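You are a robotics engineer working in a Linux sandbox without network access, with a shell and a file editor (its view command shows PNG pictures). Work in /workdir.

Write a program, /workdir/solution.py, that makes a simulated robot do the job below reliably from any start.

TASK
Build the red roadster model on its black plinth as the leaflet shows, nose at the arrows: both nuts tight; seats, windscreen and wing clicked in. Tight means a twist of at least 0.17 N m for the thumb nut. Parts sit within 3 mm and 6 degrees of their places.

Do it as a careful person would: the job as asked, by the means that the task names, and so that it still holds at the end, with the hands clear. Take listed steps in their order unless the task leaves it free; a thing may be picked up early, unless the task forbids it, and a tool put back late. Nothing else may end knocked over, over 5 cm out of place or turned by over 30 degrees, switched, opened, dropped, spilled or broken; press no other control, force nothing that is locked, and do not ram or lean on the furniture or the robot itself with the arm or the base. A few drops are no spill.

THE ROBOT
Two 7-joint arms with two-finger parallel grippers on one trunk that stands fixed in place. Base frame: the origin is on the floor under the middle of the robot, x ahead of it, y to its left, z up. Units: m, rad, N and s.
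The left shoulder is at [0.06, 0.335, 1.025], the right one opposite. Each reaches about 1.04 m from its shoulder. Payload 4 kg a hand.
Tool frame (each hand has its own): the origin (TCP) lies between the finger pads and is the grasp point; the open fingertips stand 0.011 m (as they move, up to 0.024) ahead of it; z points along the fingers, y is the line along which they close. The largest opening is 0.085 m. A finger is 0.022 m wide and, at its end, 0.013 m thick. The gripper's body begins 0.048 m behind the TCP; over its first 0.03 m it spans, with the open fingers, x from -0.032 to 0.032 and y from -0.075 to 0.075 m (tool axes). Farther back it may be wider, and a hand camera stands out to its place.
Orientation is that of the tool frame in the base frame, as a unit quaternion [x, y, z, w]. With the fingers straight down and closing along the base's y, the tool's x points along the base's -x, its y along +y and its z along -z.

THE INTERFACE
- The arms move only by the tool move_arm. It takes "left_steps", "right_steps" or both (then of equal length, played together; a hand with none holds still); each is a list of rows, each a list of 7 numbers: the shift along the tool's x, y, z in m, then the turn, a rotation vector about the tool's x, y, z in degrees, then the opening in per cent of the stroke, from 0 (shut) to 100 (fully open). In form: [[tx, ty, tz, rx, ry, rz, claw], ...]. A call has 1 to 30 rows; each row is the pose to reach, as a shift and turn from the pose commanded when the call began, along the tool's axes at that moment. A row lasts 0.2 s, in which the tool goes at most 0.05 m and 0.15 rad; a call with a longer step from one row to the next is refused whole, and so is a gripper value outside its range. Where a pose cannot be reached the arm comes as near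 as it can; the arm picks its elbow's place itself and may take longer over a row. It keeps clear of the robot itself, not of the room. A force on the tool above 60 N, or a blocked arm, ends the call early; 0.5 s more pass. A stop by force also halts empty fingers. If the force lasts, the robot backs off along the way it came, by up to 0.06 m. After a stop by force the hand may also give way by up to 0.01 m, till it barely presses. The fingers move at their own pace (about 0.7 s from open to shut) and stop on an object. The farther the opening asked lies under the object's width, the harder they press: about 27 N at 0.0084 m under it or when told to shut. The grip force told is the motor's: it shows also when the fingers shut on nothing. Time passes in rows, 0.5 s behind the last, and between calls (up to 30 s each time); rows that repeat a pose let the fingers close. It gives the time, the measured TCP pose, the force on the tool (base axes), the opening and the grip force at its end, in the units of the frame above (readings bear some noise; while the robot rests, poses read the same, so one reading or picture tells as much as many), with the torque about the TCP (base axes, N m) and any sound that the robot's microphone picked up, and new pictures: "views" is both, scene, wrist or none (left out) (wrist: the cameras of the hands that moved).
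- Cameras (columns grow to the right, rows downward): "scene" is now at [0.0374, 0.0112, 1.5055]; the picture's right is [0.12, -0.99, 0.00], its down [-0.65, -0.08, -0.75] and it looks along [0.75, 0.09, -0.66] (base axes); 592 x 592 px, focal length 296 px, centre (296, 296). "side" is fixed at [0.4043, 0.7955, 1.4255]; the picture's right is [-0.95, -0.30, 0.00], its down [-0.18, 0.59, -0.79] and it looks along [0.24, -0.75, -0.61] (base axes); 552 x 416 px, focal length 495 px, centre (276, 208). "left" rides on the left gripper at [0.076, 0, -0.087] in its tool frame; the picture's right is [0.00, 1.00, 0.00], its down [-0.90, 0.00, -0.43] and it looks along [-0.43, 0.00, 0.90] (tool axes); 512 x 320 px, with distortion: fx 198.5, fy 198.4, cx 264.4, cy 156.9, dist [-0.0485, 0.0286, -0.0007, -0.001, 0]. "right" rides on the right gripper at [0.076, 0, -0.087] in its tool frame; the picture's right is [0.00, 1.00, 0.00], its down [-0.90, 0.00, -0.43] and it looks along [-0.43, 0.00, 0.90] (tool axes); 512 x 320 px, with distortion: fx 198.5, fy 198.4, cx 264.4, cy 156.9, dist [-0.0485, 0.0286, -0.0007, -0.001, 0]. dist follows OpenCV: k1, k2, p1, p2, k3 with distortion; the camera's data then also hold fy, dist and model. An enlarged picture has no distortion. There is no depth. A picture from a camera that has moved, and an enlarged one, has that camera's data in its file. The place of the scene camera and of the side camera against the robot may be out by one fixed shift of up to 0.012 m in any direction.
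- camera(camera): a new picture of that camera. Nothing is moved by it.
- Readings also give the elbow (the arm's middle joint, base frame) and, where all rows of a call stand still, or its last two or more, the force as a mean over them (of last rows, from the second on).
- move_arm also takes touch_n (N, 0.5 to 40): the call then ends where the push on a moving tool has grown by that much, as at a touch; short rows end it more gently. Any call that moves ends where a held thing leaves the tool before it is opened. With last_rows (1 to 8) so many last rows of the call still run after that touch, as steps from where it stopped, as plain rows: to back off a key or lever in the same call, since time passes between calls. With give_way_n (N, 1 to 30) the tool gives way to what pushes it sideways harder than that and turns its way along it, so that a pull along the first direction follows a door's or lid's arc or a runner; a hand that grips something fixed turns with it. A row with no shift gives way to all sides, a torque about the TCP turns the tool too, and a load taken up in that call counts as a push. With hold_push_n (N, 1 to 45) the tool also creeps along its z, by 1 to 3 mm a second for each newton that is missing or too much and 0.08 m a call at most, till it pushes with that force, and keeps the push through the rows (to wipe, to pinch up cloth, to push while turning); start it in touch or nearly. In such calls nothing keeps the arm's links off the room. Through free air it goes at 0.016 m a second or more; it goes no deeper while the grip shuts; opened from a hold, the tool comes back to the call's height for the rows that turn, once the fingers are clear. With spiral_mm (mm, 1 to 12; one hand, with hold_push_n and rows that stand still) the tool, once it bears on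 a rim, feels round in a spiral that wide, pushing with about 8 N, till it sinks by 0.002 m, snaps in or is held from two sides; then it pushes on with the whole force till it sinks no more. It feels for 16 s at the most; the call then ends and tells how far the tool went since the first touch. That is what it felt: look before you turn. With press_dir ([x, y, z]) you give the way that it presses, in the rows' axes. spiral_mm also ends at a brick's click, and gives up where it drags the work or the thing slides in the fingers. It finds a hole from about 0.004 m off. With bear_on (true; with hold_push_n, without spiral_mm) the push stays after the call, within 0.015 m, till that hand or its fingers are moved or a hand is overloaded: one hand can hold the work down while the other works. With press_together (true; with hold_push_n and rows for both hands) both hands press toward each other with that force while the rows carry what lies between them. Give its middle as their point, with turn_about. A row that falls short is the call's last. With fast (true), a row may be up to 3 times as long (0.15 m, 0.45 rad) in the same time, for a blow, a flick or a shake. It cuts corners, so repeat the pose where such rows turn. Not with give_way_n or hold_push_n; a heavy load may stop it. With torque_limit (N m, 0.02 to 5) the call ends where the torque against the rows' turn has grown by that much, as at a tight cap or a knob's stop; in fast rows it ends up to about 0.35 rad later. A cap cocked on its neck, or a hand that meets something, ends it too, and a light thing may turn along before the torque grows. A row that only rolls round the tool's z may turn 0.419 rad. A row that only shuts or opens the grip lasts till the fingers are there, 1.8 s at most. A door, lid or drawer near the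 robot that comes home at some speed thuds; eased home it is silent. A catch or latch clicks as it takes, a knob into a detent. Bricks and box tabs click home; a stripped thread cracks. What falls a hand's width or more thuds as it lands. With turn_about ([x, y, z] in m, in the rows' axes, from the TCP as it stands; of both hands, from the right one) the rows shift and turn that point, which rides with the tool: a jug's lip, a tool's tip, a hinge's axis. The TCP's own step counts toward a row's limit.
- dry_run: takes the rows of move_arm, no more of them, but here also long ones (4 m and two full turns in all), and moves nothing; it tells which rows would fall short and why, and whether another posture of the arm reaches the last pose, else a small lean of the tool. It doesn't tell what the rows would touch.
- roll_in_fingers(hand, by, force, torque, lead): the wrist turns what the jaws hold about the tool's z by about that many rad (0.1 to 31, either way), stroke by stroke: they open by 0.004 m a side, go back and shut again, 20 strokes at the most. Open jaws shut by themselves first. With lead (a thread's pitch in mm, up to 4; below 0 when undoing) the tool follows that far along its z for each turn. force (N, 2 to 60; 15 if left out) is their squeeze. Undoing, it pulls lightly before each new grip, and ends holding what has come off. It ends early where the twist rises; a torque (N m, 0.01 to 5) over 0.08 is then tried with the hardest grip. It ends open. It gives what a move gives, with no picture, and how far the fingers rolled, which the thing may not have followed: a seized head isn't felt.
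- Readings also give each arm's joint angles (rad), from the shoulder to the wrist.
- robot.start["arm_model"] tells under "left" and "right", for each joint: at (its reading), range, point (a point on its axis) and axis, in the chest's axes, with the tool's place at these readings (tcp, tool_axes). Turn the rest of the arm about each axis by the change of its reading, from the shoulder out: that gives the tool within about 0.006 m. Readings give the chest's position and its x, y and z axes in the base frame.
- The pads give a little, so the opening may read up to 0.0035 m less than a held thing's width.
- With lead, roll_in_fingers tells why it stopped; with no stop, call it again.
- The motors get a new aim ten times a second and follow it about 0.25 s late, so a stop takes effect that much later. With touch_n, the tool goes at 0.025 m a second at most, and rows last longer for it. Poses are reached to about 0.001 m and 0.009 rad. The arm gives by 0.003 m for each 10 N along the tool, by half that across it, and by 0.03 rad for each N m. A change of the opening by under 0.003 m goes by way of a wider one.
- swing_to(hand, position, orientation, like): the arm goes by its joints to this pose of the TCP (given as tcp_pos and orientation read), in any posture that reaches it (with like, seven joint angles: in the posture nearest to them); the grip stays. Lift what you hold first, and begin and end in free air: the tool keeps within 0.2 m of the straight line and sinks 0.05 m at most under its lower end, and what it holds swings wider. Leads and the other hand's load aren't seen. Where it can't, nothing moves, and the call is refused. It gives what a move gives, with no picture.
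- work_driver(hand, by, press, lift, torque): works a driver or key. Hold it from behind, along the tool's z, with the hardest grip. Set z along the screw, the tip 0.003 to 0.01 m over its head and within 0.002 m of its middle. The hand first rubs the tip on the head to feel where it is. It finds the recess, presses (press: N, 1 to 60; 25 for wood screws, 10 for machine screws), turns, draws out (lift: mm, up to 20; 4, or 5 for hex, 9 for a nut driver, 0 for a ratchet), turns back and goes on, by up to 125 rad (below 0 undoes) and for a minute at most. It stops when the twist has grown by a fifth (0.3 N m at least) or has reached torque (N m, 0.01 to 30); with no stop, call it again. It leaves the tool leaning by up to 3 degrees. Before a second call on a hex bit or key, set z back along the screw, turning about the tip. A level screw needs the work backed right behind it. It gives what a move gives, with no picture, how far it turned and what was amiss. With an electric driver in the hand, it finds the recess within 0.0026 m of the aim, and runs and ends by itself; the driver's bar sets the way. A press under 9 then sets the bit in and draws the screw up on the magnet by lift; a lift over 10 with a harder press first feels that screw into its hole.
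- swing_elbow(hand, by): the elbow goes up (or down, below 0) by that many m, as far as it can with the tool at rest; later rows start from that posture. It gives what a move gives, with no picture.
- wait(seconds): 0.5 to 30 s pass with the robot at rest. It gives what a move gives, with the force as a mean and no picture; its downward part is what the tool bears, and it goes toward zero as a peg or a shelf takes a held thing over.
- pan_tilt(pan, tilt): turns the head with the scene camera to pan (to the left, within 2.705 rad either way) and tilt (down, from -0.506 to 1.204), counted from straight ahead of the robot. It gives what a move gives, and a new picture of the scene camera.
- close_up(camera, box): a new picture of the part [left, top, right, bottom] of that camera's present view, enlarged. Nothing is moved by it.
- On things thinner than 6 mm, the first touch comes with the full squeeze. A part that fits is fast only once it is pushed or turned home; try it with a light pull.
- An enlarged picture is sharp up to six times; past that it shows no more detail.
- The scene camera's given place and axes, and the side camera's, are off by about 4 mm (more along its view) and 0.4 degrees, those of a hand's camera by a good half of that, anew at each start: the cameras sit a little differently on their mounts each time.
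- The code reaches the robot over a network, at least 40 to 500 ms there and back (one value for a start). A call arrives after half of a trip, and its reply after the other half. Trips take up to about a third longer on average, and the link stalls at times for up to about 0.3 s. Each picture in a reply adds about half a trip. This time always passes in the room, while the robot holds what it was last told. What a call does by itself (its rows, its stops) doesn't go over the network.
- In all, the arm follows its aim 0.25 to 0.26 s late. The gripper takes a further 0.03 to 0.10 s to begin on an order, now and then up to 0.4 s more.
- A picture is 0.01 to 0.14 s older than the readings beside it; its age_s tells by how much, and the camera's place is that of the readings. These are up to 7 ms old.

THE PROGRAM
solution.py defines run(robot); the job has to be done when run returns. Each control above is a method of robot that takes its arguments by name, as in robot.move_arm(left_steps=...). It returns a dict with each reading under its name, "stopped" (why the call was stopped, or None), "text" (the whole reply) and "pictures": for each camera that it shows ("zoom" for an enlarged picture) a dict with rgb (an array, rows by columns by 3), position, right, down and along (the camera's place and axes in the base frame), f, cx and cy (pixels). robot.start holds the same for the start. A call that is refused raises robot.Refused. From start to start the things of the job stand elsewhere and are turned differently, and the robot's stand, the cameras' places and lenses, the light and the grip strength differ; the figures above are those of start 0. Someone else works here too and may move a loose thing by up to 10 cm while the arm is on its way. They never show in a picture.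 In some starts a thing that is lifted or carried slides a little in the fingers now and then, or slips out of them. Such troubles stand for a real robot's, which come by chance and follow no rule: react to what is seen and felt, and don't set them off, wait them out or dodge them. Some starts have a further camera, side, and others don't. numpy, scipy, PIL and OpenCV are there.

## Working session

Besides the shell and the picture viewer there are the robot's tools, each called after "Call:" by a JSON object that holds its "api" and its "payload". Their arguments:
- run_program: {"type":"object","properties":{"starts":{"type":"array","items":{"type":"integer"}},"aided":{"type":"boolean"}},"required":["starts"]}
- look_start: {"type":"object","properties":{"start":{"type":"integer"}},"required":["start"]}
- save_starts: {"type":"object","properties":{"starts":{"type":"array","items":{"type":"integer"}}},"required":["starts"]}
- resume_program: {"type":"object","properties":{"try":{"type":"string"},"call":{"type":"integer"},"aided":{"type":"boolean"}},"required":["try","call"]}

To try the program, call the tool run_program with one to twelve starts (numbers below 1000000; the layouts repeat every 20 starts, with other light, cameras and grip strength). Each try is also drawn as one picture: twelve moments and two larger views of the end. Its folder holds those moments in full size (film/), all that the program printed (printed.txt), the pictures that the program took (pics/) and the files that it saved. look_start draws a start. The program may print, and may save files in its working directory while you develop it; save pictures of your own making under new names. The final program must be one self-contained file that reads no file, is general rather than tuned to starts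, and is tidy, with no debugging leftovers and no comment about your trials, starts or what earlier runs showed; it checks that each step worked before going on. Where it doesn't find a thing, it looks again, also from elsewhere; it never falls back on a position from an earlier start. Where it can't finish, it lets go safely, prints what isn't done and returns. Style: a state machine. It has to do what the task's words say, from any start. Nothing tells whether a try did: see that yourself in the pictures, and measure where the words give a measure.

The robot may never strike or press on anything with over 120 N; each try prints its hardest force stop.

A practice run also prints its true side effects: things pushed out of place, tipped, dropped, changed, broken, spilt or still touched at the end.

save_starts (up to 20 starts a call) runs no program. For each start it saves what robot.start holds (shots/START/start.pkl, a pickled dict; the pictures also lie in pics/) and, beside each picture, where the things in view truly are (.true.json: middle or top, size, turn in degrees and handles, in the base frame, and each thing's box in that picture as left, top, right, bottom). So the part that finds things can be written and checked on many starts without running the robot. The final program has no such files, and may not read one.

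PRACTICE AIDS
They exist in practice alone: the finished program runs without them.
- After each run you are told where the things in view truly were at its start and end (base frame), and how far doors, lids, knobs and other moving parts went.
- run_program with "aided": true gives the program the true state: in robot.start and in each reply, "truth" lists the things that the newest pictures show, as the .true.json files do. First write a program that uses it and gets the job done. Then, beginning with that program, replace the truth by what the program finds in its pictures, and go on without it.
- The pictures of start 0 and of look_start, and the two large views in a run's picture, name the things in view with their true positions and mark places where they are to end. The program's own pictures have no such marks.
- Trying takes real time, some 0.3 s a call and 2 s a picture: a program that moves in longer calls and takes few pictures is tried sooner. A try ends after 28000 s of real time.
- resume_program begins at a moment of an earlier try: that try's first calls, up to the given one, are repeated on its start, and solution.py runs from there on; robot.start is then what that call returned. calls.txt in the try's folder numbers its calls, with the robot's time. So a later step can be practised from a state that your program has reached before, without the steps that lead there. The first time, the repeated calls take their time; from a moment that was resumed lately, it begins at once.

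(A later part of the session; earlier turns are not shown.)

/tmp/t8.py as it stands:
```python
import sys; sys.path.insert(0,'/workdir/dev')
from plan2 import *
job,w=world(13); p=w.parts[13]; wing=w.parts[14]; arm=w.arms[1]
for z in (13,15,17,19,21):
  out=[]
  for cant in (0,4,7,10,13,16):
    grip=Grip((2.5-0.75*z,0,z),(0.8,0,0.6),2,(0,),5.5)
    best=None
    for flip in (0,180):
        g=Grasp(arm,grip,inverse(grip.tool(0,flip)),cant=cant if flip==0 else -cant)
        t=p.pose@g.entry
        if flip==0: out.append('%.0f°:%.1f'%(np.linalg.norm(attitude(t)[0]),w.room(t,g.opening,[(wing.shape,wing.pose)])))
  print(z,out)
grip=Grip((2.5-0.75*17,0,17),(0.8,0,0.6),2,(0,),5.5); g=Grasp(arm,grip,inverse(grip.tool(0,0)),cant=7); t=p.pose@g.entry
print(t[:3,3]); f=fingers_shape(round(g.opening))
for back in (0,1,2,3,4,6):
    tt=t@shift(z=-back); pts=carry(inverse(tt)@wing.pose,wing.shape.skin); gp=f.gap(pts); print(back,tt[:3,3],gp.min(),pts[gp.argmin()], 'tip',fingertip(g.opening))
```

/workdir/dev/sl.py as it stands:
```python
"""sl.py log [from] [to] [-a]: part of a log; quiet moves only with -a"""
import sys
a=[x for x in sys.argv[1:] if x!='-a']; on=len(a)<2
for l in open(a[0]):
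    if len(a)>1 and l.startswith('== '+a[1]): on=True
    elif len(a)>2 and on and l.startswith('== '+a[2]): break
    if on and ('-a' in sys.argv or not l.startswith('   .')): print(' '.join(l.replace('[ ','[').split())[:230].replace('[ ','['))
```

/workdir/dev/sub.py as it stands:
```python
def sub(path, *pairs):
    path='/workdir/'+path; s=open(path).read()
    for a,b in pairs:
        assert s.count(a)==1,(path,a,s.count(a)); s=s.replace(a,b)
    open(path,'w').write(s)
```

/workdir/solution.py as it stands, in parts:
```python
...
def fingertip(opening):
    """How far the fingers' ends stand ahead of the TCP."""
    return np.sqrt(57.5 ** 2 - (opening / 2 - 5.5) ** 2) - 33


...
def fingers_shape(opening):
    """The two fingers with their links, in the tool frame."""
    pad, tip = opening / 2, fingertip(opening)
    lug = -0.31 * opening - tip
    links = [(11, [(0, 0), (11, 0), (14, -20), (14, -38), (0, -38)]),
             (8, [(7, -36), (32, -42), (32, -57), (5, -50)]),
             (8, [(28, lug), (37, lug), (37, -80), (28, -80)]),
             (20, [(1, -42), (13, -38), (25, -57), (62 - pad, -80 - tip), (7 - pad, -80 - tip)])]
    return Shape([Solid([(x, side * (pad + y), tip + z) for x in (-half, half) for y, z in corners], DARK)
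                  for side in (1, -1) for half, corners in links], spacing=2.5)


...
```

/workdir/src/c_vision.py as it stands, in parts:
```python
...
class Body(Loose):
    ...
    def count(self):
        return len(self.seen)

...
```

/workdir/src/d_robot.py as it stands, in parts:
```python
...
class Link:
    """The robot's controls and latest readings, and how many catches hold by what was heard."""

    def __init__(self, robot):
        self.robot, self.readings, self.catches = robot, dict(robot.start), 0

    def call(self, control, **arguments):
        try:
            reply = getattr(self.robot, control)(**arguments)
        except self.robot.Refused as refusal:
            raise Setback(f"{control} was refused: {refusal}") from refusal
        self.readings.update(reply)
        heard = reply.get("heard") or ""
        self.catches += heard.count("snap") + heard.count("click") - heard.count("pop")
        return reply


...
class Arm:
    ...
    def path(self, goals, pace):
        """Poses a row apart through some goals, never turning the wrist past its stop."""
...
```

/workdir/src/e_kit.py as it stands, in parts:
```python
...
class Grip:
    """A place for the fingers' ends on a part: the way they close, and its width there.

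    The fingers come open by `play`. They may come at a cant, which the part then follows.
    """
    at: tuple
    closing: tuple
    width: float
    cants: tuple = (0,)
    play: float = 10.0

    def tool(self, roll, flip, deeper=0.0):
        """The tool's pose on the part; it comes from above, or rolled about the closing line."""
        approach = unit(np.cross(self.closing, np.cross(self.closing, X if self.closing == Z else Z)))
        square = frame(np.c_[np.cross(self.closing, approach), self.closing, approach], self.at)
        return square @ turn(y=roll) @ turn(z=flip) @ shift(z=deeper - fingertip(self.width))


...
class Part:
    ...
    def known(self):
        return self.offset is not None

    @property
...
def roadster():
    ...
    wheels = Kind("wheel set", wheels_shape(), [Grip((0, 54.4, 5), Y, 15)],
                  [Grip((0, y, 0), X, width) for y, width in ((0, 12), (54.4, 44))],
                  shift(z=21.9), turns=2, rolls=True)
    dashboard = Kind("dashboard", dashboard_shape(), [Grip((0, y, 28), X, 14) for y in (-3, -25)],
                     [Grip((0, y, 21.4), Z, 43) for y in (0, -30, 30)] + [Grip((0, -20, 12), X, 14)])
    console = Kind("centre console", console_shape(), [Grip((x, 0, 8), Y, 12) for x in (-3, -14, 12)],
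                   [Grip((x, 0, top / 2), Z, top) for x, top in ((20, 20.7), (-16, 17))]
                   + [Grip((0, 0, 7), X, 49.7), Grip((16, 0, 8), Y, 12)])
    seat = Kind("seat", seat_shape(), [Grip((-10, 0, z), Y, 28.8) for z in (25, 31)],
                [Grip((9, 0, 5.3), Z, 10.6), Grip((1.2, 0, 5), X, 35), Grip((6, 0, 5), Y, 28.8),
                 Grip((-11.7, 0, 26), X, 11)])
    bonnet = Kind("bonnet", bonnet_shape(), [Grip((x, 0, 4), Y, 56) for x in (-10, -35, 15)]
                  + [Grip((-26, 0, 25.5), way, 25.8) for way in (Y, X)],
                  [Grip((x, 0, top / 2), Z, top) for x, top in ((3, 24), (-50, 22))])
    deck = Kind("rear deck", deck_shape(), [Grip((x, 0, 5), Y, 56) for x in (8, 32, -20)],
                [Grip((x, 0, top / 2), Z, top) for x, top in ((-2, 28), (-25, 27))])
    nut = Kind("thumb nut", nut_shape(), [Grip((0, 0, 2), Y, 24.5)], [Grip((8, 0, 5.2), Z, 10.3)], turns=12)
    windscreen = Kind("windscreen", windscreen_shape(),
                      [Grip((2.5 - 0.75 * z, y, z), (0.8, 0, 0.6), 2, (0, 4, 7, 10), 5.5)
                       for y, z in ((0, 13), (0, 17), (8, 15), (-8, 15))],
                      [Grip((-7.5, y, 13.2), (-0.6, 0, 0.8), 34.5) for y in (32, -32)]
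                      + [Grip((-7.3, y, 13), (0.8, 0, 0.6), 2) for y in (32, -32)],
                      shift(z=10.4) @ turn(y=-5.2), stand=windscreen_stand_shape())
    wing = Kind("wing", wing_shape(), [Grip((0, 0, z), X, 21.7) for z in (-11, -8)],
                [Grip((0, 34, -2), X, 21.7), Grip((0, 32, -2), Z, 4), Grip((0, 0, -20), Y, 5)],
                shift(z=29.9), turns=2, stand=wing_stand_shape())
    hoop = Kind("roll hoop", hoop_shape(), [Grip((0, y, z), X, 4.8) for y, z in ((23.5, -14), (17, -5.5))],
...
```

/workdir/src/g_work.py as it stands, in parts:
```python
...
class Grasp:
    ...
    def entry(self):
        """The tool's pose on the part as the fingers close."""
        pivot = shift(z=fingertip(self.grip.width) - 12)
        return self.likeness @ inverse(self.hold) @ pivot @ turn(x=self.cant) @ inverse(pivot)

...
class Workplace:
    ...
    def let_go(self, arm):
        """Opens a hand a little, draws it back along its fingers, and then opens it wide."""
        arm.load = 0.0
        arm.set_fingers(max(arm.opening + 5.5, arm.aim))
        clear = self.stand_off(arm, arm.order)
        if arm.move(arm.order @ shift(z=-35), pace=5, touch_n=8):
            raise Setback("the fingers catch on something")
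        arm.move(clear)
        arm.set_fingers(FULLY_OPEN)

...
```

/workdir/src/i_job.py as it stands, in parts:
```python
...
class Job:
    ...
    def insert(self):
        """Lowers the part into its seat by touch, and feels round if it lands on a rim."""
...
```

```bash
cd /workdir; grep -h -i -E "heard" runs/017_*/log.txt | sed -E 's/.*(heard[^|]*)/\1/' | sort | uniq -c | sort -rn | head -20; cat dev/sub.py; cat dev/plan2.py; ls /tmp/t7.py /tmp/t8.py
```

```text
     15 heard: snap
      8 heard: snap stopped in row 13 (right hand): TOUCH
      6 heard: snap stopped in row 18 (right hand): TOUCH
      5 heard: snap stopped in row 17 (right hand): TOUCH
      5 heard: snap stopped in row 14 (right hand): TOUCH
      3 heard: snap stopped in row 12 (right hand): TOUCH
      3 heard: pop
      2 heard: snap stopped in row 19 (right hand): TOUCH
      1 heard: thud stopped in row 12 (left hand): the held thing left the tool; the commanded pose is now the measured one
      1 heard: snap stopped in row 20 (right hand): TOUCH
      1 heard: snap stopped in row 16 (right hand): TOUCH
      1 heard: snap stopped in row 15 (right hand): TOUCH
def sub(path, *pairs):
    path='/workdir/'+path; s=open(path).read()
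    for a,b in pairs:
        assert s.count(a)==1,(path,a,s.count(a)); s=s.replace(a,b)
    open(path,'w').write(s)
import sys,time; sys.path.insert(0,'/workdir/dev')
from off import *
def at(x,y,z): return shift(x,y,z)@turn(z=90)
KNOWN = {'floor pan': (743.4, 39.7), 'front wheel set': (606.5, 393.3), 'rear wheel set': (766.5, 393.3), 'dashboard': (732.9, -172.65),
         'centre console': (629, -210.7), 'left seat': (559, -185.4), 'right seat': (559, -253.4), 'bonnet': (563.5, 292.66),
         'rear deck': (656.65, 288.8), 'front nut': (618, -320.8), 'rear nut': (556, -320.8), 'left flank': (882.55, 208.5),
         'right flank': (792.1, -127.5), 'windscreen': (732.9, -238.7), 'wing': (733, -315.65), 'roll hoop': (746.3, 289.5)}
class Fake: start=pickle.load(open('/workdir/shots/0/start.pkl','rb'))
def world(upto=0):
    job=Job(Fake); w=job.work; w.plinth.put(at(597.47,39.34,759.55)); w.outline=np.array([(512,439,748),(512,-359,748),(865,-359,748),(865,439,748.)])
    for k,p in enumerate(w.parts):
        spot=at(*KNOWN[p.name],748); p.put(spot@p.kind.rest)
        if p.kind.stand: w.stands[p.kind]=spot
        if k<upto: p.put(p.target,p.host)
    return job,w
if __name__=='__main__':
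    job,w=world()
    for p in w.parts:
        t0=time.time(); g=job.plan.best_grasp(p); job.part,job.grasp=p,g
        hs=np.arange(p.depth+12,120,3); h=next(h for h in hs if all(clearance(p.shape,p.target@shift(*p.berth,h),*t)>=10 for t in w.things(p)))
        print(p.name,g.arm.name,'%.2f'%g.cost,g.grip.at,g.grip.play,g.cant,attitude(p.pose@g.entry)[0].round(),'stand-off %.0f'%apart(w.stand_off(g.arm,p.pose@g.entry),p.pose@g.entry)[0],'hover',h,'%.1fs'%(time.time()-t0))
        p.put(p.target,p.host)
/tmp/t7.py
/tmp/t8.py
```

```bash
cd /workdir; for s in runs/017_*; do echo $s; python3 dev/sl.py $s/log.txt "left seat" "bonnet" -a | grep -A3 -E "heard: snap" | grep -E "#[0-9]+ [lr] " | head -4 | cut -c1-170; done; cat /tmp/t8.py; cat /tmp/t7.py
```

```text
runs/017_start108
#240 r touch_n=5 [573.1 9. 818.5] F [0.3 -0.9 0.6] M [-0.01, -0.04, -0.03] open 29.1 gap [-0.31 0.14 0.25 0.07 -0.07 0.03] heard: snap stopped in row 14 (right hand): TOU
.#241 r [573.1 9. 818.6] F [0.3 0. 0.7] M [-0.01, -0.01, -0.02] open 34.8
#262 r touch_n=5 [621.4 10. 818.3] F [-0.3 0.2 1.1] M [0.0, 0.04, -0.03] open 29.0 gap [-0.13 -0.31 0.14 -0.03 0.09 -0.04] heard: snap stopped in row 14 (right hand): TOU
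.#263 r [621.3 10. 818.1] F [-0.2 -0.3 -0.1] M [0.01, 0.01, 0.01] open 34.7
runs/017_start109
#264 r touch_n=5 [572.9 13.3 818.2] F [-0.2 -0.1 0.5] M [0.02, 0.02, 0.02] open 29.2 gap [0.02 -0.5 0.47 -0.06 0.09 0. ] heard: snap stopped in row 13 (right hand): TOUCH
.#265 r [572.9 13.2 818.1] F [0.1 0.2 -0.3] M [-0.01, -0.02, -0.01] open 34.8
#286 r touch_n=5 [621.2 11.6 817.9] F [-1.6 -1. 2.6] M [-0.1, 0.08, 0.0] open 29.1 gap [-0.25 0.1 0.19 -0.02 -0.02 0.2 ] heard: snap
.#287 r [621.2 11.4 815. ] F [0.5 0. -0.1] M [-0.02, 0.01, -0.01] open 35.2
runs/017_start110
#244 r touch_n=5 [573.9 9.7 819.8] F [1.5 0.2 -0.4] M [0.0, -0.04, 0.02] open 28.6 gap [-0.2 -0.05 0.39 0.06 -0.01 0.16] heard: snap stopped in row 12 (right hand): TOUCH
.#245 r [574. 9.7 819.8] F [-0.1 -0.4 0.1] M [-0.02, 0.0, 0.03] open 33.7
#266 r touch_n=5 [621.6 10.1 819.9] F [-1.2 0.3 -0.4] M [-0.03, 0.04, 0.01] open 28.7 gap [-0.2 -0. 0.24 -0.01 -0.01 -0.14] heard: snap stopped in row 12 (right hand): TO
.#267 r [622.1 9.3 820.3] F [-0.1 0. 0.3] M [0.02, 0.0, 0.0] open 34.2
runs/017_start111
#244 r touch_n=5 [573.9 8.6 818.3] F [-1.5 -0.9 4. ] M [0.0, -0.09, 0.02] open 29.0 gap [-0.26 -0.21 0.37 -0.05 0.1 0.03] heard: snap
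.#245 r [573.8 8.6 818.3] F [-0.1 -0.2 0.1] M [-0.01, 0.03, -0.01] open 34.7
#266 r touch_n=5 [621.7 9.4 819.4] F [-0.3 0.1 4.3] M [-0.15, 0.05, 0.06] open 28.7 gap [0.36 0.24 0.11 0.22 -0.04 0.1 ] heard: snap
.#267 r [621.7 9.4 819.4] F [0.6 0.3 -1. ] M [0.01, -0.01, -0.01] open 33.9
runs/017_start112
#237 r touch_n=5 [573.1 9.6 818.5] F [-0.8 -0.8 4.4] M [-0.12, -0.03, -0.05] open 29.4 gap [-0.07 -0.35 -0.02 -0.07 0. -0.08] heard: snap
.#238 r [573.1 9.6 818.4] F [0.5 -0.4 0.2] M [-0.03, 0.02, -0.02] open 35.0
#259 r touch_n=5 [621. 9.6 818.4] F [0.2 0.6 0. ] M [-0.06, -0.01, 0.0] open 28.8 gap [-0.16 0.15 0.03 0.01 0.25 -0.01] heard: snap stopped in row 13 (right hand): TOUCH
.#260 r [620.9 9.6 818.1] F [0. 0.7 -0.2] M [0.01, 0.02, 0.03] open 34.7
runs/017_start113
#246 r touch_n=5 [573.3 8.8 818.1] F [-0.9 0.2 0.3] M [-0.05, -0.01, 0.0] open 28.9 gap [-0.07 -0.27 0.11 -0.05 0.26 -0.23] heard: snap stopped in row 13 (right hand): TO
.#247 r [573.2 8.8 818. ] F [0.1 -0.1 -1.1] M [0.02, 0.03, 0.0] open 34.9
#267 r touch_n=5 [621.4 9.9 817.8] F [0.1 -1.6 3.9] M [0.0, 0.12, 0.04] open 29.0 gap [0.16 -0.09 0.43 0.07 0.07 0.14] heard: snap
.#268 r [621.3 9.9 817.6] F [0.1 0.5 -0.5] M [-0.04, 0.02, 0.01] open 34.8
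runs/017_start114
#273 r touch_n=5 [573.4 10.4 818.7] F [0.1 0.2 0.8] M [0.05, -0.01, 0.01] open 28.7 gap [-0.17 0.01 0.16 -0.05 0.1 0.03] heard: snap stopped in row 13 (right hand): TOUCH
.#274 r [573.4 10.3 818.6] F [-1.6 -0.5 -0.4] M [0.01, 0.01, -0.01] open 34.1
#295 r touch_n=5 [620.9 11. 818.7] F [-0.8 -0.1 3.1] M [0.0, 0.08, 0.0] open 28.5 gap [0.29 0.58 0.33 -0.01 0.12 0.16] heard: snap
.#296 r [620.9 10.7 815.8] F [-0.4 0.5 0.6] M [-0.02, 0.03, -0.01] open 34.1
runs/017_start115
#249 r touch_n=5 [574.7 10. 819.4] F [0.4 0.2 1.3] M [0.04, -0.05, -0.01] open 28.9 gap [-0.17 -0.08 0.35 -0.06 0. 0.11] heard: snap stopped in row 13 (right hand): TOUCH
.#250 r [574.6 10. 819.4] F [0.2 -0.3 0.7] M [-0.01, 0.03, -0.04] open 35.0
#271 r touch_n=5 [622.5 11.6 818.3] F [1. -0.1 1.2] M [0.01, 0.01, 0.01] open 28.7 gap [0.08 0.26 0.22 0.14 0.03 0.16] heard: snap stopped in row 13 (right hand): TOUCH
.#272 r [622.5 11.6 818.2] F [0.6 0.1 -0.1] M [-0.02, 0.01, 0.02] open 34.0
runs/017_start116
#278 r touch_n=5 [574.1 11.4 818.5] F [0.1 1.1 -3.1] M [-0.02, 0.06, 0.03] open 28.8 gap [-0.55 -0.15 0.42 0.09 -0.04 0.01] heard: snap stopped in row 12 (right hand): TO
.#279 r [574.2 11.4 818.6] F [0. 0.5 0.1] M [0.01, 0.0, 0.0] open 34.5
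#301 r touch_n=5 [621.9 10.9 818.5] F [-0.7 -0.5 4.2] M [-0.02, 0.17, -0.02] open 28.8 gap [-0.13 0.24 0.1 -0.02 0.05 0.21] heard: snap
#302 r [621.9 11. 816.3] F [0.2 -0.2 0. ] M [-0.02, 0.0, -0.01] open 34.9 heard: pop
runs/017_start117
#270 r touch_n=5 [574. 11.3 818.7] F [-0.2 0.5 0.9] M [0.05, -0.01, -0.04] open 28.8 gap [-0.14 -0.33 0.17 0.12 -0.11 -0.01] heard: snap stopped in row 14 (right hand): T
.#271 r [574. 11.3 818.7] F [0.9 0.3 0.4] M [0.04, 0.01, -0.03] open 34.9
#292 r touch_n=5 [622.2 10.8 818.9] F [0.9 -0.2 0.6] M [-0.01, 0.01, 0.02] open 28.8 gap [-0.09 -0.37 0.22 -0.02 -0.11 0.02] heard: snap stopped in row 14 (right hand): T
.#293 r [622.1 10.7 818.7] F [0.7 0.1 -1. ] M [0.04, -0.03, 0.04] open 34.6
runs/017_start118
#274 r touch_n=5 [573.8 9.8 819.3] F [0.6 -0.1 1.1] M [0.01, -0.03, -0.02] open 29.1 gap [-0.03 -0.18 0.26 -0.13 0.03 -0.03] heard: snap stopped in row 13 (right hand): T
.#275 r [573.8 9.8 819.3] F [0.2 0.4 0.7] M [-0.03, 0.0, -0.01] open 34.9
#296 r touch_n=5 [622.2 10.3 818.5] F [-1.5 -0.2 3.2] M [0.04, 0.07, 0.02] open 29.2 gap [-0.12 -0.02 0.25 0.02 0.02 -0.26] heard: snap
.#297 r [622.3 10.5 815.6] F [-0.7 -0.5 -0.8] M [0.01, -0.01, 0.0] open 34.8
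runs/017_start119
#242 r touch_n=5 [573.2 10.9 818.9] F [0.1 -0.3 0.7] M [0.03, -0.04, 0.0] open 29.1 gap [-0.02 -0.19 0.47 -0.11 -0.04 -0.26] heard: snap stopped in row 13 (right hand): T
.#243 r [573.2 10.9 818.8] F [-0.5 -0.5 0.1] M [0.01, 0.04, 0.0] open 34.6
#264 r touch_n=5 [621. 10.1 818.4] F [1. -0.4 1.4] M [0.01, 0.02, -0.01] open 28.9 gap [-0.32 0.41 0.19 0.18 -0.01 0.14] heard: snap stopped in row 14 (right hand): TOUCH
.#265 r [620.8 10.1 818.1] F [0.5 0.1 0.9] M [0.0, -0.01, 0.0] open 35.0
import sys; sys.path.insert(0,'/workdir/dev')
from plan2 import *
job,w=world(13); p=w.parts[13]; wing=w.parts[14]; arm=w.arms[1]
for z in (13,15,17,19,21):
  out=[]
  for cant in (0,4,7,10,13,16):
    grip=Grip((2.5-0.75*z,0,z),(0.8,0,0.6),2,(0,),5.5)
    best=None
    for flip in (0,180):
        g=Grasp(arm,grip,inverse(grip.tool(0,flip)),cant=cant if flip==0 else -cant)
        t=p.pose@g.entry
        if flip==0: out.append('%.0f°:%.1f'%(np.linalg.norm(attitude(t)[0]),w.room(t,g.opening,[(wing.shape,wing.pose)])))
  print(z,out)
grip=Grip((2.5-0.75*17,0,17),(0.8,0,0.6),2,(0,),5.5); g=Grasp(arm,grip,inverse(grip.tool(0,0)),cant=7); t=p.pose@g.entry
print(t[:3,3]); f=fingers_shape(round(g.opening))
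for back in (0,1,2,3,4,6):
    tt=t@shift(z=-back); pts=carry(inverse(tt)@wing.pose,wing.shape.skin); gp=f.gap(pts); print(back,tt[:3,3],gp.min(),pts[gp.argmin()], 'tip',fingertip(g.opening))
import sys; sys.path.insert(0,'/workdir/dev')
from plan2 import *
def setarm(w,arm,tool,opening=85):
    r=w.link.readings
    r[arm.name+'_tcp_pos']=tool[:3,3]/1000; r[arm.name+'_orientation']=Rotation.from_matrix(tool[:3,:3]).as_quat(); r[arm.name+'_opening']=opening/1000; arm.order=tool
def park(w,arm): setarm(w,arm,tool_pose(arm.shoulder + (400, arm.side * 130, 0), (0, 0, 0), -arm.side * 80))
def sig(info):
    c=np.linalg.inv(info+1e-3*np.eye(6)); return np.sqrt(np.diag(c)).round(2)
for k in range(16):
    job,w=world(k); p=w.parts[k]
    for a in w.arms: park(w,a)
    g=job.plan.best_grasp(p); arm=w.other(g.arm); hold=g.arm
    w.travel=lambda a,t: setarm(w,a,t)
    if p.kind.stand:
        so=w.stand_off(hold,p.pose@g.entry); eye=(so@hold.camera.eye)[:3,3]; t0=time.time()
        ok=job.eyes.witness(hold,p,p.pose,eye,overhead_vantages)
        e2=hold.camera.pose[:3,3]
        print('   approach',ok,'eye1',carry(inverse(p.pose),eye).round(),'eye2',carry(inverse(p.pose),e2).round(),'%.1fs'%(time.time()-t0),sig(p.shape.information(p.pose,eye,[])+p.shape.information(p.pose,e2,[])))
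    hs=np.arange(p.depth+12,120,3); h=next(h for h in hs if all(clearance(p.shape,p.target@shift(*p.berth,h),*t)>=10 for t in w.things(p)))
    tool=p.target@shift(*p.berth,h+4)@inverse(g.hold)
    setarm(w,hold,tool,g.grip.width); p.put(tool@g.hold,hold)
    t0=time.time(); ok=job.eyes.witness(arm,p,p.pose,hold.camera.pose[:3,3],side_vantages); dt=time.time()-t0
    e1,e2=hold.camera.pose[:3,3],arm.camera.pose[:3,3]
    scr=w.things(p)+hold.hand()
    gap=min(clearance(a,pa,b,pb,200) for a,pa in arm.hand() for b,pb in hold.hand())
    print(p.name,hold.name,ok,'eye1',(e1-p.centre).round(),'eye2',(e2-p.centre).round(),'gap %.0f'%gap,'strain %.2f'%arm.strain(arm.pose),'%.1fs'%dt,
          sig(p.shape.information(p.pose,e1,scr[:-1])+p.shape.information(p.pose,e2,scr)), 'at seat',sig(p.shape.information(p.target,e1-(h+4)*UP,w.things(p))+p.shape.information(p.target,e2,w.things(p))))
job,w=world(16); w.travel=lambda a,t: setarm(w,a,t); eye=None
for a in w.arms: park(w,a)
for arm in w.arms:
    park(w,w.other(arm)); t0=time.time()
    print(job.eyes.step_aside(arm,w.plinth.centre+100*UP,eye),(arm.camera.pose[:3,3]-w.plinth.centre).round(),'%.1fs'%(time.time()-t0)); eye=arm.camera.pose[:3,3]
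```

```bash
cd /workdir; for s in runs/017_start1{08,09,10,11,12,13}; do echo $s; python3 dev/sl.py $s/log.txt "windscreen" "wing" -a | grep -E "grasp|> pick|^windscreen:|touch_n=6|touch_n=20|bring " | cut -c1-170 | head -12; done; python3 /tmp/t8.py
```

```text
runs/017_start108
grasp right cost 1.88 (-10.25, 0, 17) play 5.5 cant -7 lean [35. -0. 0.] [37. -0. 0.]
> pick #514 0s 2846s real
#516 r touch_n=6 [733.6 -267.1 796. ] F [0.5 -0.9 4.4] M [-0.18, 0.0, 0.0] open 9.2
#517 r touch_n=6 [733.7 -267.1 796. ] F [-0.2 -0.8 4.1] M [-0.14, 0.0, -0.05] open 9.2
#519 r touch_n=20 [732.6 -266.6 819. ] F [0.2 -0.4 0.2] M [-0.02, 0.01, 0.0] open 1.8
> bring #519 1455s 2857s real
f108_windscreen_bring windscreen 0.69/594 moved [0.33 0.73 1.26 0.53 0.33 0.11]
f109_windscreen_bring windscreen 0.73/593 moved [0.66 -0.11 0.2 0.7 -0.02 0.53]
runs/017_start109
grasp right cost 2.18 (-7.25, 0, 13) play 5.5 cant -10 lean [32. 0. -0.] [37. 0. -0.]
> pick #522 0s 2854s real
#524 r touch_n=6 [734.7 -261.2 789.8] F [-0.3 0.1 -0.5] M [0.0, 0.0, 0.01] open 10.2
#526 r touch_n=20 [733.8 -258.3 815.2] F [0. 0.1 0.3] M [-0.01, 0.0, -0.01] open 2.0
> bring #526 1591s 2862s real
f108_windscreen_bring windscreen 0.67/554 moved [-1.68 -0.64 0.96 0.1 0.07 0.68]
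f109_windscreen_bring windscreen 0.69/568 moved [-0.04 -0.51 0.52 -0.08 -0.06 0.15]
runs/017_start110
grasp right cost 1.89 (-10.25, 0, 17) play 5.5 cant -7 lean [35. -0. 0.] [37. 0. -0.]
> pick #501 0s 2765s real
#503 r touch_n=6 [732.4 -266.4 796.3] F [0.7 -0.1 2.6] M [-0.13, -0.02, 0.01] open 9.5
#504 r touch_n=6 [732.9 -266.4 796.3] F [0.2 -0.3 3. ] M [-0.12, 0.0, -0.04] open 9.5
#506 r touch_n=20 [732.8 -265.6 819.4] F [-0.1 0.4 1. ] M [0.02, 0.02, 0.0] open 1.9
> bring #506 1385s 2776s real
f105_windscreen_bring windscreen 0.76/607 moved [0.92 0.74 1.89 0.56 0.12 -0.38]
f106_windscreen_bring windscreen 0.77/602 moved [0.09 0.26 0.55 0.02 -0. -0. ]
runs/017_start111
grasp right cost 2.17 (-7.25, 0, 13) play 5.5 cant -10 lean [32. -0. 0.] [37. -0. 0.]
> pick #502 0s 2698s real
#504 r touch_n=6 [734.3 -263.9 793.1] F [-0.3 -0.4 -0.3] M [-0.02, -0.05, 0.01] open 9.8 stopped in row 14 (right hand): TOUCH
windscreen: the fingers don't get to it
grasp right cost 2.17 (-7.25, 0, 13) play 5.5 cant -10 lean [33. -0. 0.] [37. -0. 0.]
> pick #528 0s 2820s real
#530 r touch_n=6 [733.2 -262. 790.1] F [0.4 -0.5 0.8] M [-0.03, -0.01, -0.02] open 10.6
#532 r touch_n=20 [733.1 -260.2 814.8] F [0.5 -0.2 0.7] M [-0.01, 0.01, -0.02] open 2.1
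> bring #532 1461s 2829s real
f109_windscreen_bring windscreen 0.68/585 moved [0.74 0.15 -0.02 -0.04 -0.66 1.18]
f110_windscreen_bring windscreen 0.71/581 moved [0.01 0.14 0.26 -1.19 -1.04 0.87]
runs/017_start112
grasp right cost 1.89 (-10.25, 0, 17) play 5.5 cant -7 lean [35. -0. 0.] [37. -0. 0.]
> pick #535 0s 2927s real
#537 r touch_n=6 [734.2 -267.1 795.9] F [0.5 0.1 3.8] M [-0.17, 0.01, 0.01] open 10.1
#538 r touch_n=6 [734.2 -267. 795.9] F [-0.3 -1.1 4.1] M [-0.15, 0.02, -0.02] open 10.1
windscreen: the fingers don't get to it
grasp right cost 2.18 (-7.25, 0, 13) play 5.5 cant -10 lean [34. -0. 0.] [37. -0. 0.]
> pick #562 0s 3050s real
#564 r touch_n=6 [732.5 -262.2 790.3] F [0.1 0.5 0. ] M [-0.01, -0.02, 0.03] open 10.0
#566 r touch_n=20 [732.5 -261.1 814.9] F [0. -0.2 -0.8] M [-0.01, -0.04, 0.01] open 2.0
> bring #566 1585s 3059s real
f118_windscreen_bring windscreen 0.66/542 moved [1.51 -0.02 4.34 -1.17 -0.52 1.11]
f119_windscreen_bring windscreen 0.70/550 moved [0.55 -0.06 0.16 -0.62 -1.49 0.63]
runs/017_start113
grasp right cost 1.88 (-10.25, 0, 17) play 5.5 cant -7 lean [35. -0. 0.] [37. 0. -0.]
> pick #503 0s 2677s real
#505 r touch_n=6 [732.7 -269.9 795.9] F [-0.3 1. 5.6] M [-0.18, 0.01, 0.0] open 9.7
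#506 r touch_n=6 [732.8 -269.9 796. ] F [-0.4 -0.2 4.9] M [-0.19, 0.0, -0.03] open 9.9
#508 r touch_n=20 [732.2 -268.4 817.7] F [0.1 -0.4 0.6] M [0.05, 0.0, 0.01] open 2.1
> bring #508 1376s 2687s real
f105_windscreen_bring windscreen 0.64/596 moved [0.2 0.89 1.44 0.62 0.33 -0.17]
f106_windscreen_bring windscreen 0.69/596 moved [0.74 -0.24 0.37 0.18 0. 0.1 ]
13 ['42°:-2.3', '38°:-0.2', '35°:0.8', '32°:1.3', '29°:1.9', '26°:2.4']
15 ['42°:-2.3', '38°:-0.3', '35°:0.5', '32°:0.9', '29°:1.4', '26°:1.8']
17 ['42°:-2.3', '38°:-0.5', '35°:0.2', '32°:0.6', '29°:0.9', '26°:0.9']
19 ['42°:-2.3', '38°:-0.7', '35°:-0.1', '32°:0.2', '29°:0.4', '26°:2.8']
21 ['42°:-2.3', '38°:-0.8', '35°:-0.4', '32°:-0.1', '29°:2.2', '26°:4.6']
[ 732.9  -265.57  793.4 ]
0 [ 732.9  -265.57  793.4 ] 0.21297776127588008 [ -7.5  -41.71  -9.74] tip 24.49334200583577
1 [ 732.9  -266.14  794.21] 0.21297776127588008 [ -7.5  -41.71  -8.74] tip 24.49334200583577
2 [ 732.9  -266.72  795.03] 0.21297776127588008 [ -7.5  -41.71  -7.74] tip 24.49334200583577
3 [ 732.9  -267.29  795.85] 0.21297776127588008 [ -7.5  -41.71  -6.74] tip 24.49334200583577
4 [ 732.9  -267.87  796.67] 0.21297776127585166 [ -7.5  -41.71  -5.74] tip 24.49334200583577
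6 [ 732.9  -269.02  798.31] 0.21297776127585166 [ -7.5  -41.71  -3.74] tip 24.49334200583577
```

```bash
cd /workdir; python3 dev/stats.py 'runs/017_*' | cut -c1-220 | tail -50; grep -E '^[a-z][a-z ]+: ' runs/017_*/log.txt | grep -v 116 | cut -c6-150
```

```text
floor pan       12/12 gap [-0.19 -0.53  0.08] sd [0.39 0.39 0.14] check [ 0.22 -0.39 -0.04  0.12 -0.11  0.  ] min 0.38 0.65 0.66 0.71
front wheel set 12/12 gap [-0.35 -0.84  0.3 ] sd [0.33 0.28 0.23] check [-0.1  -0.38  0.27 -0.01 -2.69  0.18] min 0.83 0.77 0.70 0.74
rear wheel set  12/12 gap [-0.46 -0.85  0.39] sd [0.25 0.54 0.17] check [-0.1  -0.54  0.34  0.01 -1.73 -0.04] min 0.86 0.81 0.69 0.72
dashboard       12/12 gap [ 0.41 -0.32 -0.03] sd [0.56 0.64 0.19] check [ 0.26  0.07 -0.1   0.08  0.02 -0.08] min 0.83 0.82 0.79 0.87
centre console  12/12 gap [ 0.09 -0.56 -0.18] sd [0.24 0.46 0.2 ] check [-0.15 -0.21  0.22  0.15 -0.55  0.02] min 0.85 0.76 0.66 0.75
      stops 114:5.4(0.1,0.0) 115:6.0(0.3,-1.1)
left seat       12/12 gap [-0.16 -0.18  0.28] sd [0.15 0.17 0.15] check [ 0.06 -0.1   0.34  0.17 -0.21 -0.3 ] min 0.88 0.84 0.84
right seat      13/13 gap [-0.03  0.07  0.2 ] sd [0.2  0.27 0.1 ] check [-0.05  0.06  0.29  0.18 -0.07 -0.14] min 0.82 0.50 0.85
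bonnet          11/11 gap [ 0.38 -0.1  -0.37] sd [0.31 0.51 0.14] check [ 0.16 -0.2  -0.12 -0.22  0.18 -0.03] min 0.21 0.80 0.75 0.79
rear deck       11/11 gap [-0.08  0.07 -0.09] sd [0.34 0.35 0.28] check [ 0.1   0.17 -0.02 -0.13 -0.26  0.02] min 0.82 0.81 0.80 0.81
      stops 111:5.4(-0.3,-0.5) 114:5.1(0.2,-1.0)
front nut       11/11 gap [-0.04 -0.27  6.56] sd [0.32 0.35 0.18] check [-0.16 -0.01  3.44  0.23  1.12 -0.16] min 0.01 0.72 0.76 0.68
rear nut        11/11 gap [-0.46  0.02  5.94] sd [0.51 0.36 1.5 ] check [-0.41 -0.04  3.29  0.07  1.15  0.05] min 0.71 0.77 0.71 0.68
      stops 114:10.6(1.0,0.6)
left flank      11/11 gap [ 0.26  0.18 -0.14] sd [0.37 0.37 0.56] check [ 0.38  1.74 -0.93  1.84  0.13  0.01] min 0.74 0.60 0.58 0.68
right flank     12/12 gap [ 0.01 -0.64 -0.24] sd [0.78 0.19 0.19] check [-0.18 -1.66 -1.68 -2.12 -0.24  0.05] min 0.62 0.67 0.61 0.61
      stops 108:7.8(0.5,-0.2) 113:8.6(1.0,-0.2) 117:6.9(1.0,-0.1)
windscreen      11/11 gap [-0.1  -0.28 -0.02] sd [0.3  0.28 0.19] check [ 0.26 -0.2  -0.01  0.05  1.06 -0.13] min 0.80 0.69 0.76
wing            11/11 gap [0.05 0.41 0.17] sd [0.41 0.87 0.23] check [-0.03  0.06 -0.07 -0.18  0.16  0.19] min 0.85 0.83 0.87
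      stops 109:10.9(0.3,-0.4) 114:1.7(0.1,0.2) 115:11.0(0.5,0.6)
roll hoop       12/12 gap [0.06 0.31 0.18] sd [0.56 1.3  0.48] check [-0.26  0.26  0.42 -0.61  0.22 -0.05] min 0.59 0.65 0.74 0.75
      stops 108:3.1(0.6,-0.5) 113:5.1(0.2,0.0)
017_start108/log.txt:front nut: it isn't where it was
017_start109/log.txt:front wheel set: the fingers don't hold it
017_start111/log.txt:windscreen: the fingers don't get to it
017_start111/log.txt:roll hoop: it isn't in its seat
017_start112/log.txt:right flank: it isn't in its seat
017_start112/log.txt:windscreen: the fingers don't get to it
017_start112/log.txt:roll hoop: it has left the fingers
017_start114/log.txt:rear wheel set: it has left the fingers
017_start114/log.txt:bonnet: it isn't where it was
017_start115/log.txt:bonnet: it has left the fingers
017_start117/log.txt:floor pan: it isn't where it was
017_start117/log.txt:right flank: it has left the fingers
017_start118/log.txt:dashboard: it has left the fingers
017_start119/log.txt:windscreen: the fingers don't get to it
```

```bash
cd /workdir; cp -r src dev/src_v4; cat > /tmp/e1.py <<'EOF'
import sys; sys.path.insert(0,'/workdir/dev')
from sub import sub
sub('src/d_robot.py',
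('''    """The robot's controls and latest readings, and how many catches hold by what was heard."""

    def __init__(self, robot):
        self.robot, self.readings, self.catches = robot, dict(robot.start), 0
''','''    """The robot's controls and latest readings, and what was heard of the catches.

    `catches` is how many of them hold, and `snapped` tells that one has taken lately.
    """

    def __init__(self, robot):
        self.robot, self.readings, self.catches, self.snapped = robot, dict(robot.start), 0, False
'''),
('''        self.catches += heard.count("snap") + heard.count("click") - heard.count("pop")
''','''        snaps = heard.count("snap") + heard.count("click")
        self.catches += snaps - heard.count("pop")
        self.snapped |= snaps > 0
'''))
sub('src/e_kit.py',
('''    The fingers come open by `play`. They may come at a cant, which the part then follows.
''','''    The fingers come open by `play`. They may come at a cant, about a line `pivot` behind their
    ends, which the part then follows.
'''),
('''    play: float = 10.0
''','''    play: float = 10.0
    pivot: float = 12.0
'''),
('for z in (25, 31)]','for z in (29, 25)]'),
('2, (0, 4, 7, 10), 5.5)','2, (0, 10), 5.5, 5)'),
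('''        return self.offset is not None
''','''        return self.offset is not None and (self.base is not self.host or not self.base or self.base.known)
'''),
)
sub('src/g_work.py',
('fingertip(self.grip.width) - 12)','fingertip(self.grip.width) - self.grip.pivot)'),
('arm.opening + 5.5, arm.aim','arm.opening + 4.5, arm.aim'))
sub('src/b_parts.tpl',('(37, lug), (37, -80)','(38.5, lug), (38.5, -80)'))
EOF
python3 /tmp/e1.py; python3 dev/plan2.py; sed -i 's/(0,),5.5)/(0,),5.5,5)/g' /tmp/t8.py; python3 /tmp/t8.py | head -5
```

```text
floor pan left 1.33 (49, 0, 7) 10.0 0 [-10.   0.   0.] stand-off 55 hover 77 0.4s
front wheel set left 0.39 (0, 54.4, 5) 10.0 0 [ 0. -0.  0.] stand-off 55 hover 24 0.5s
rear wheel set left 0.36 (0, 54.4, 5) 10.0 0 [ 0. -0.  0.] stand-off 55 hover 27 0.4s
dashboard right 0.98 (0, -25, 28) 10.0 0 [ -0. -10.   0.] stand-off 55 hover 32.4 0.6s
centre console right 0.33 (-3, 0, 8) 10.0 0 [ 0. -0.  0.] stand-off 55 hover 55 0.6s
left seat right 0.29 (-10, 0, 29) 10.0 0 [ 0. -0.  0.] stand-off 55 hover 36 0.4s
right seat right 0.36 (-10, 0, 29) 10.0 0 [ 0. -0.  0.] stand-off 55 hover 36 0.3s
bonnet left 0.30 (-10, 0, 4) 10.0 0 [ 0. -0.  0.] stand-off 55 hover 52.2 0.8s
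rear deck left 0.33 (8, 0, 5) 10.0 0 [ 0. -0.  0.] stand-off 55 hover 52.2 0.5s
front nut right 0.84 (0, 0, 2) 10.0 0 [ 0. -0.  0.] stand-off 55 hover 22.4 0.3s
rear nut right 0.03 (0, 0, 2) 10.0 0 [ 0. -0.  0.] stand-off 55 hover 22.4 0.3s
left flank left 4.19 (-4, 51.5, 17) 10.0 15 [ -0. -11.   0.] stand-off 55 hover 63.3 1.1s
right flank right 3.88 (-4, -51.5, 17) 10.0 -13 [  5. -17.   0.] stand-off 55 hover 63.3 1.2s
windscreen right 2.75 (-8.75, 8, 15) 5.5 -10 [32. -0.  0.] stand-off 55 hover 22 1.0s
wing right 0.12 (0, 0, -11) 10.0 0 [ 0. -0.  0.] stand-off 55 hover 27 0.6s
roll hoop left 0.27 (0, 23.5, -14) 10.0 0 [-0. -5.  0.] stand-off 55 hover 30 0.7s
13 ['42°:-3.8', '38°:-1.2', '35°:0.2', '32°:1.0', '29°:1.8', '26°:2.6']
15 ['42°:-3.8', '38°:-1.3', '35°:-0.1', '32°:0.6', '29°:1.4', '26°:2.0']
17 ['42°:-3.8', '38°:-1.5', '35°:-0.4', '32°:0.3', '29°:0.9', '26°:1.4']
19 ['42°:-3.8', '38°:-1.7', '35°:-0.7', '32°:-0.1', '29°:0.6', '26°:3.2']
21 ['42°:-3.8', '38°:-1.9', '35°:-1.0', '32°:-0.2', '29°:2.4', '26°:5.1']
```

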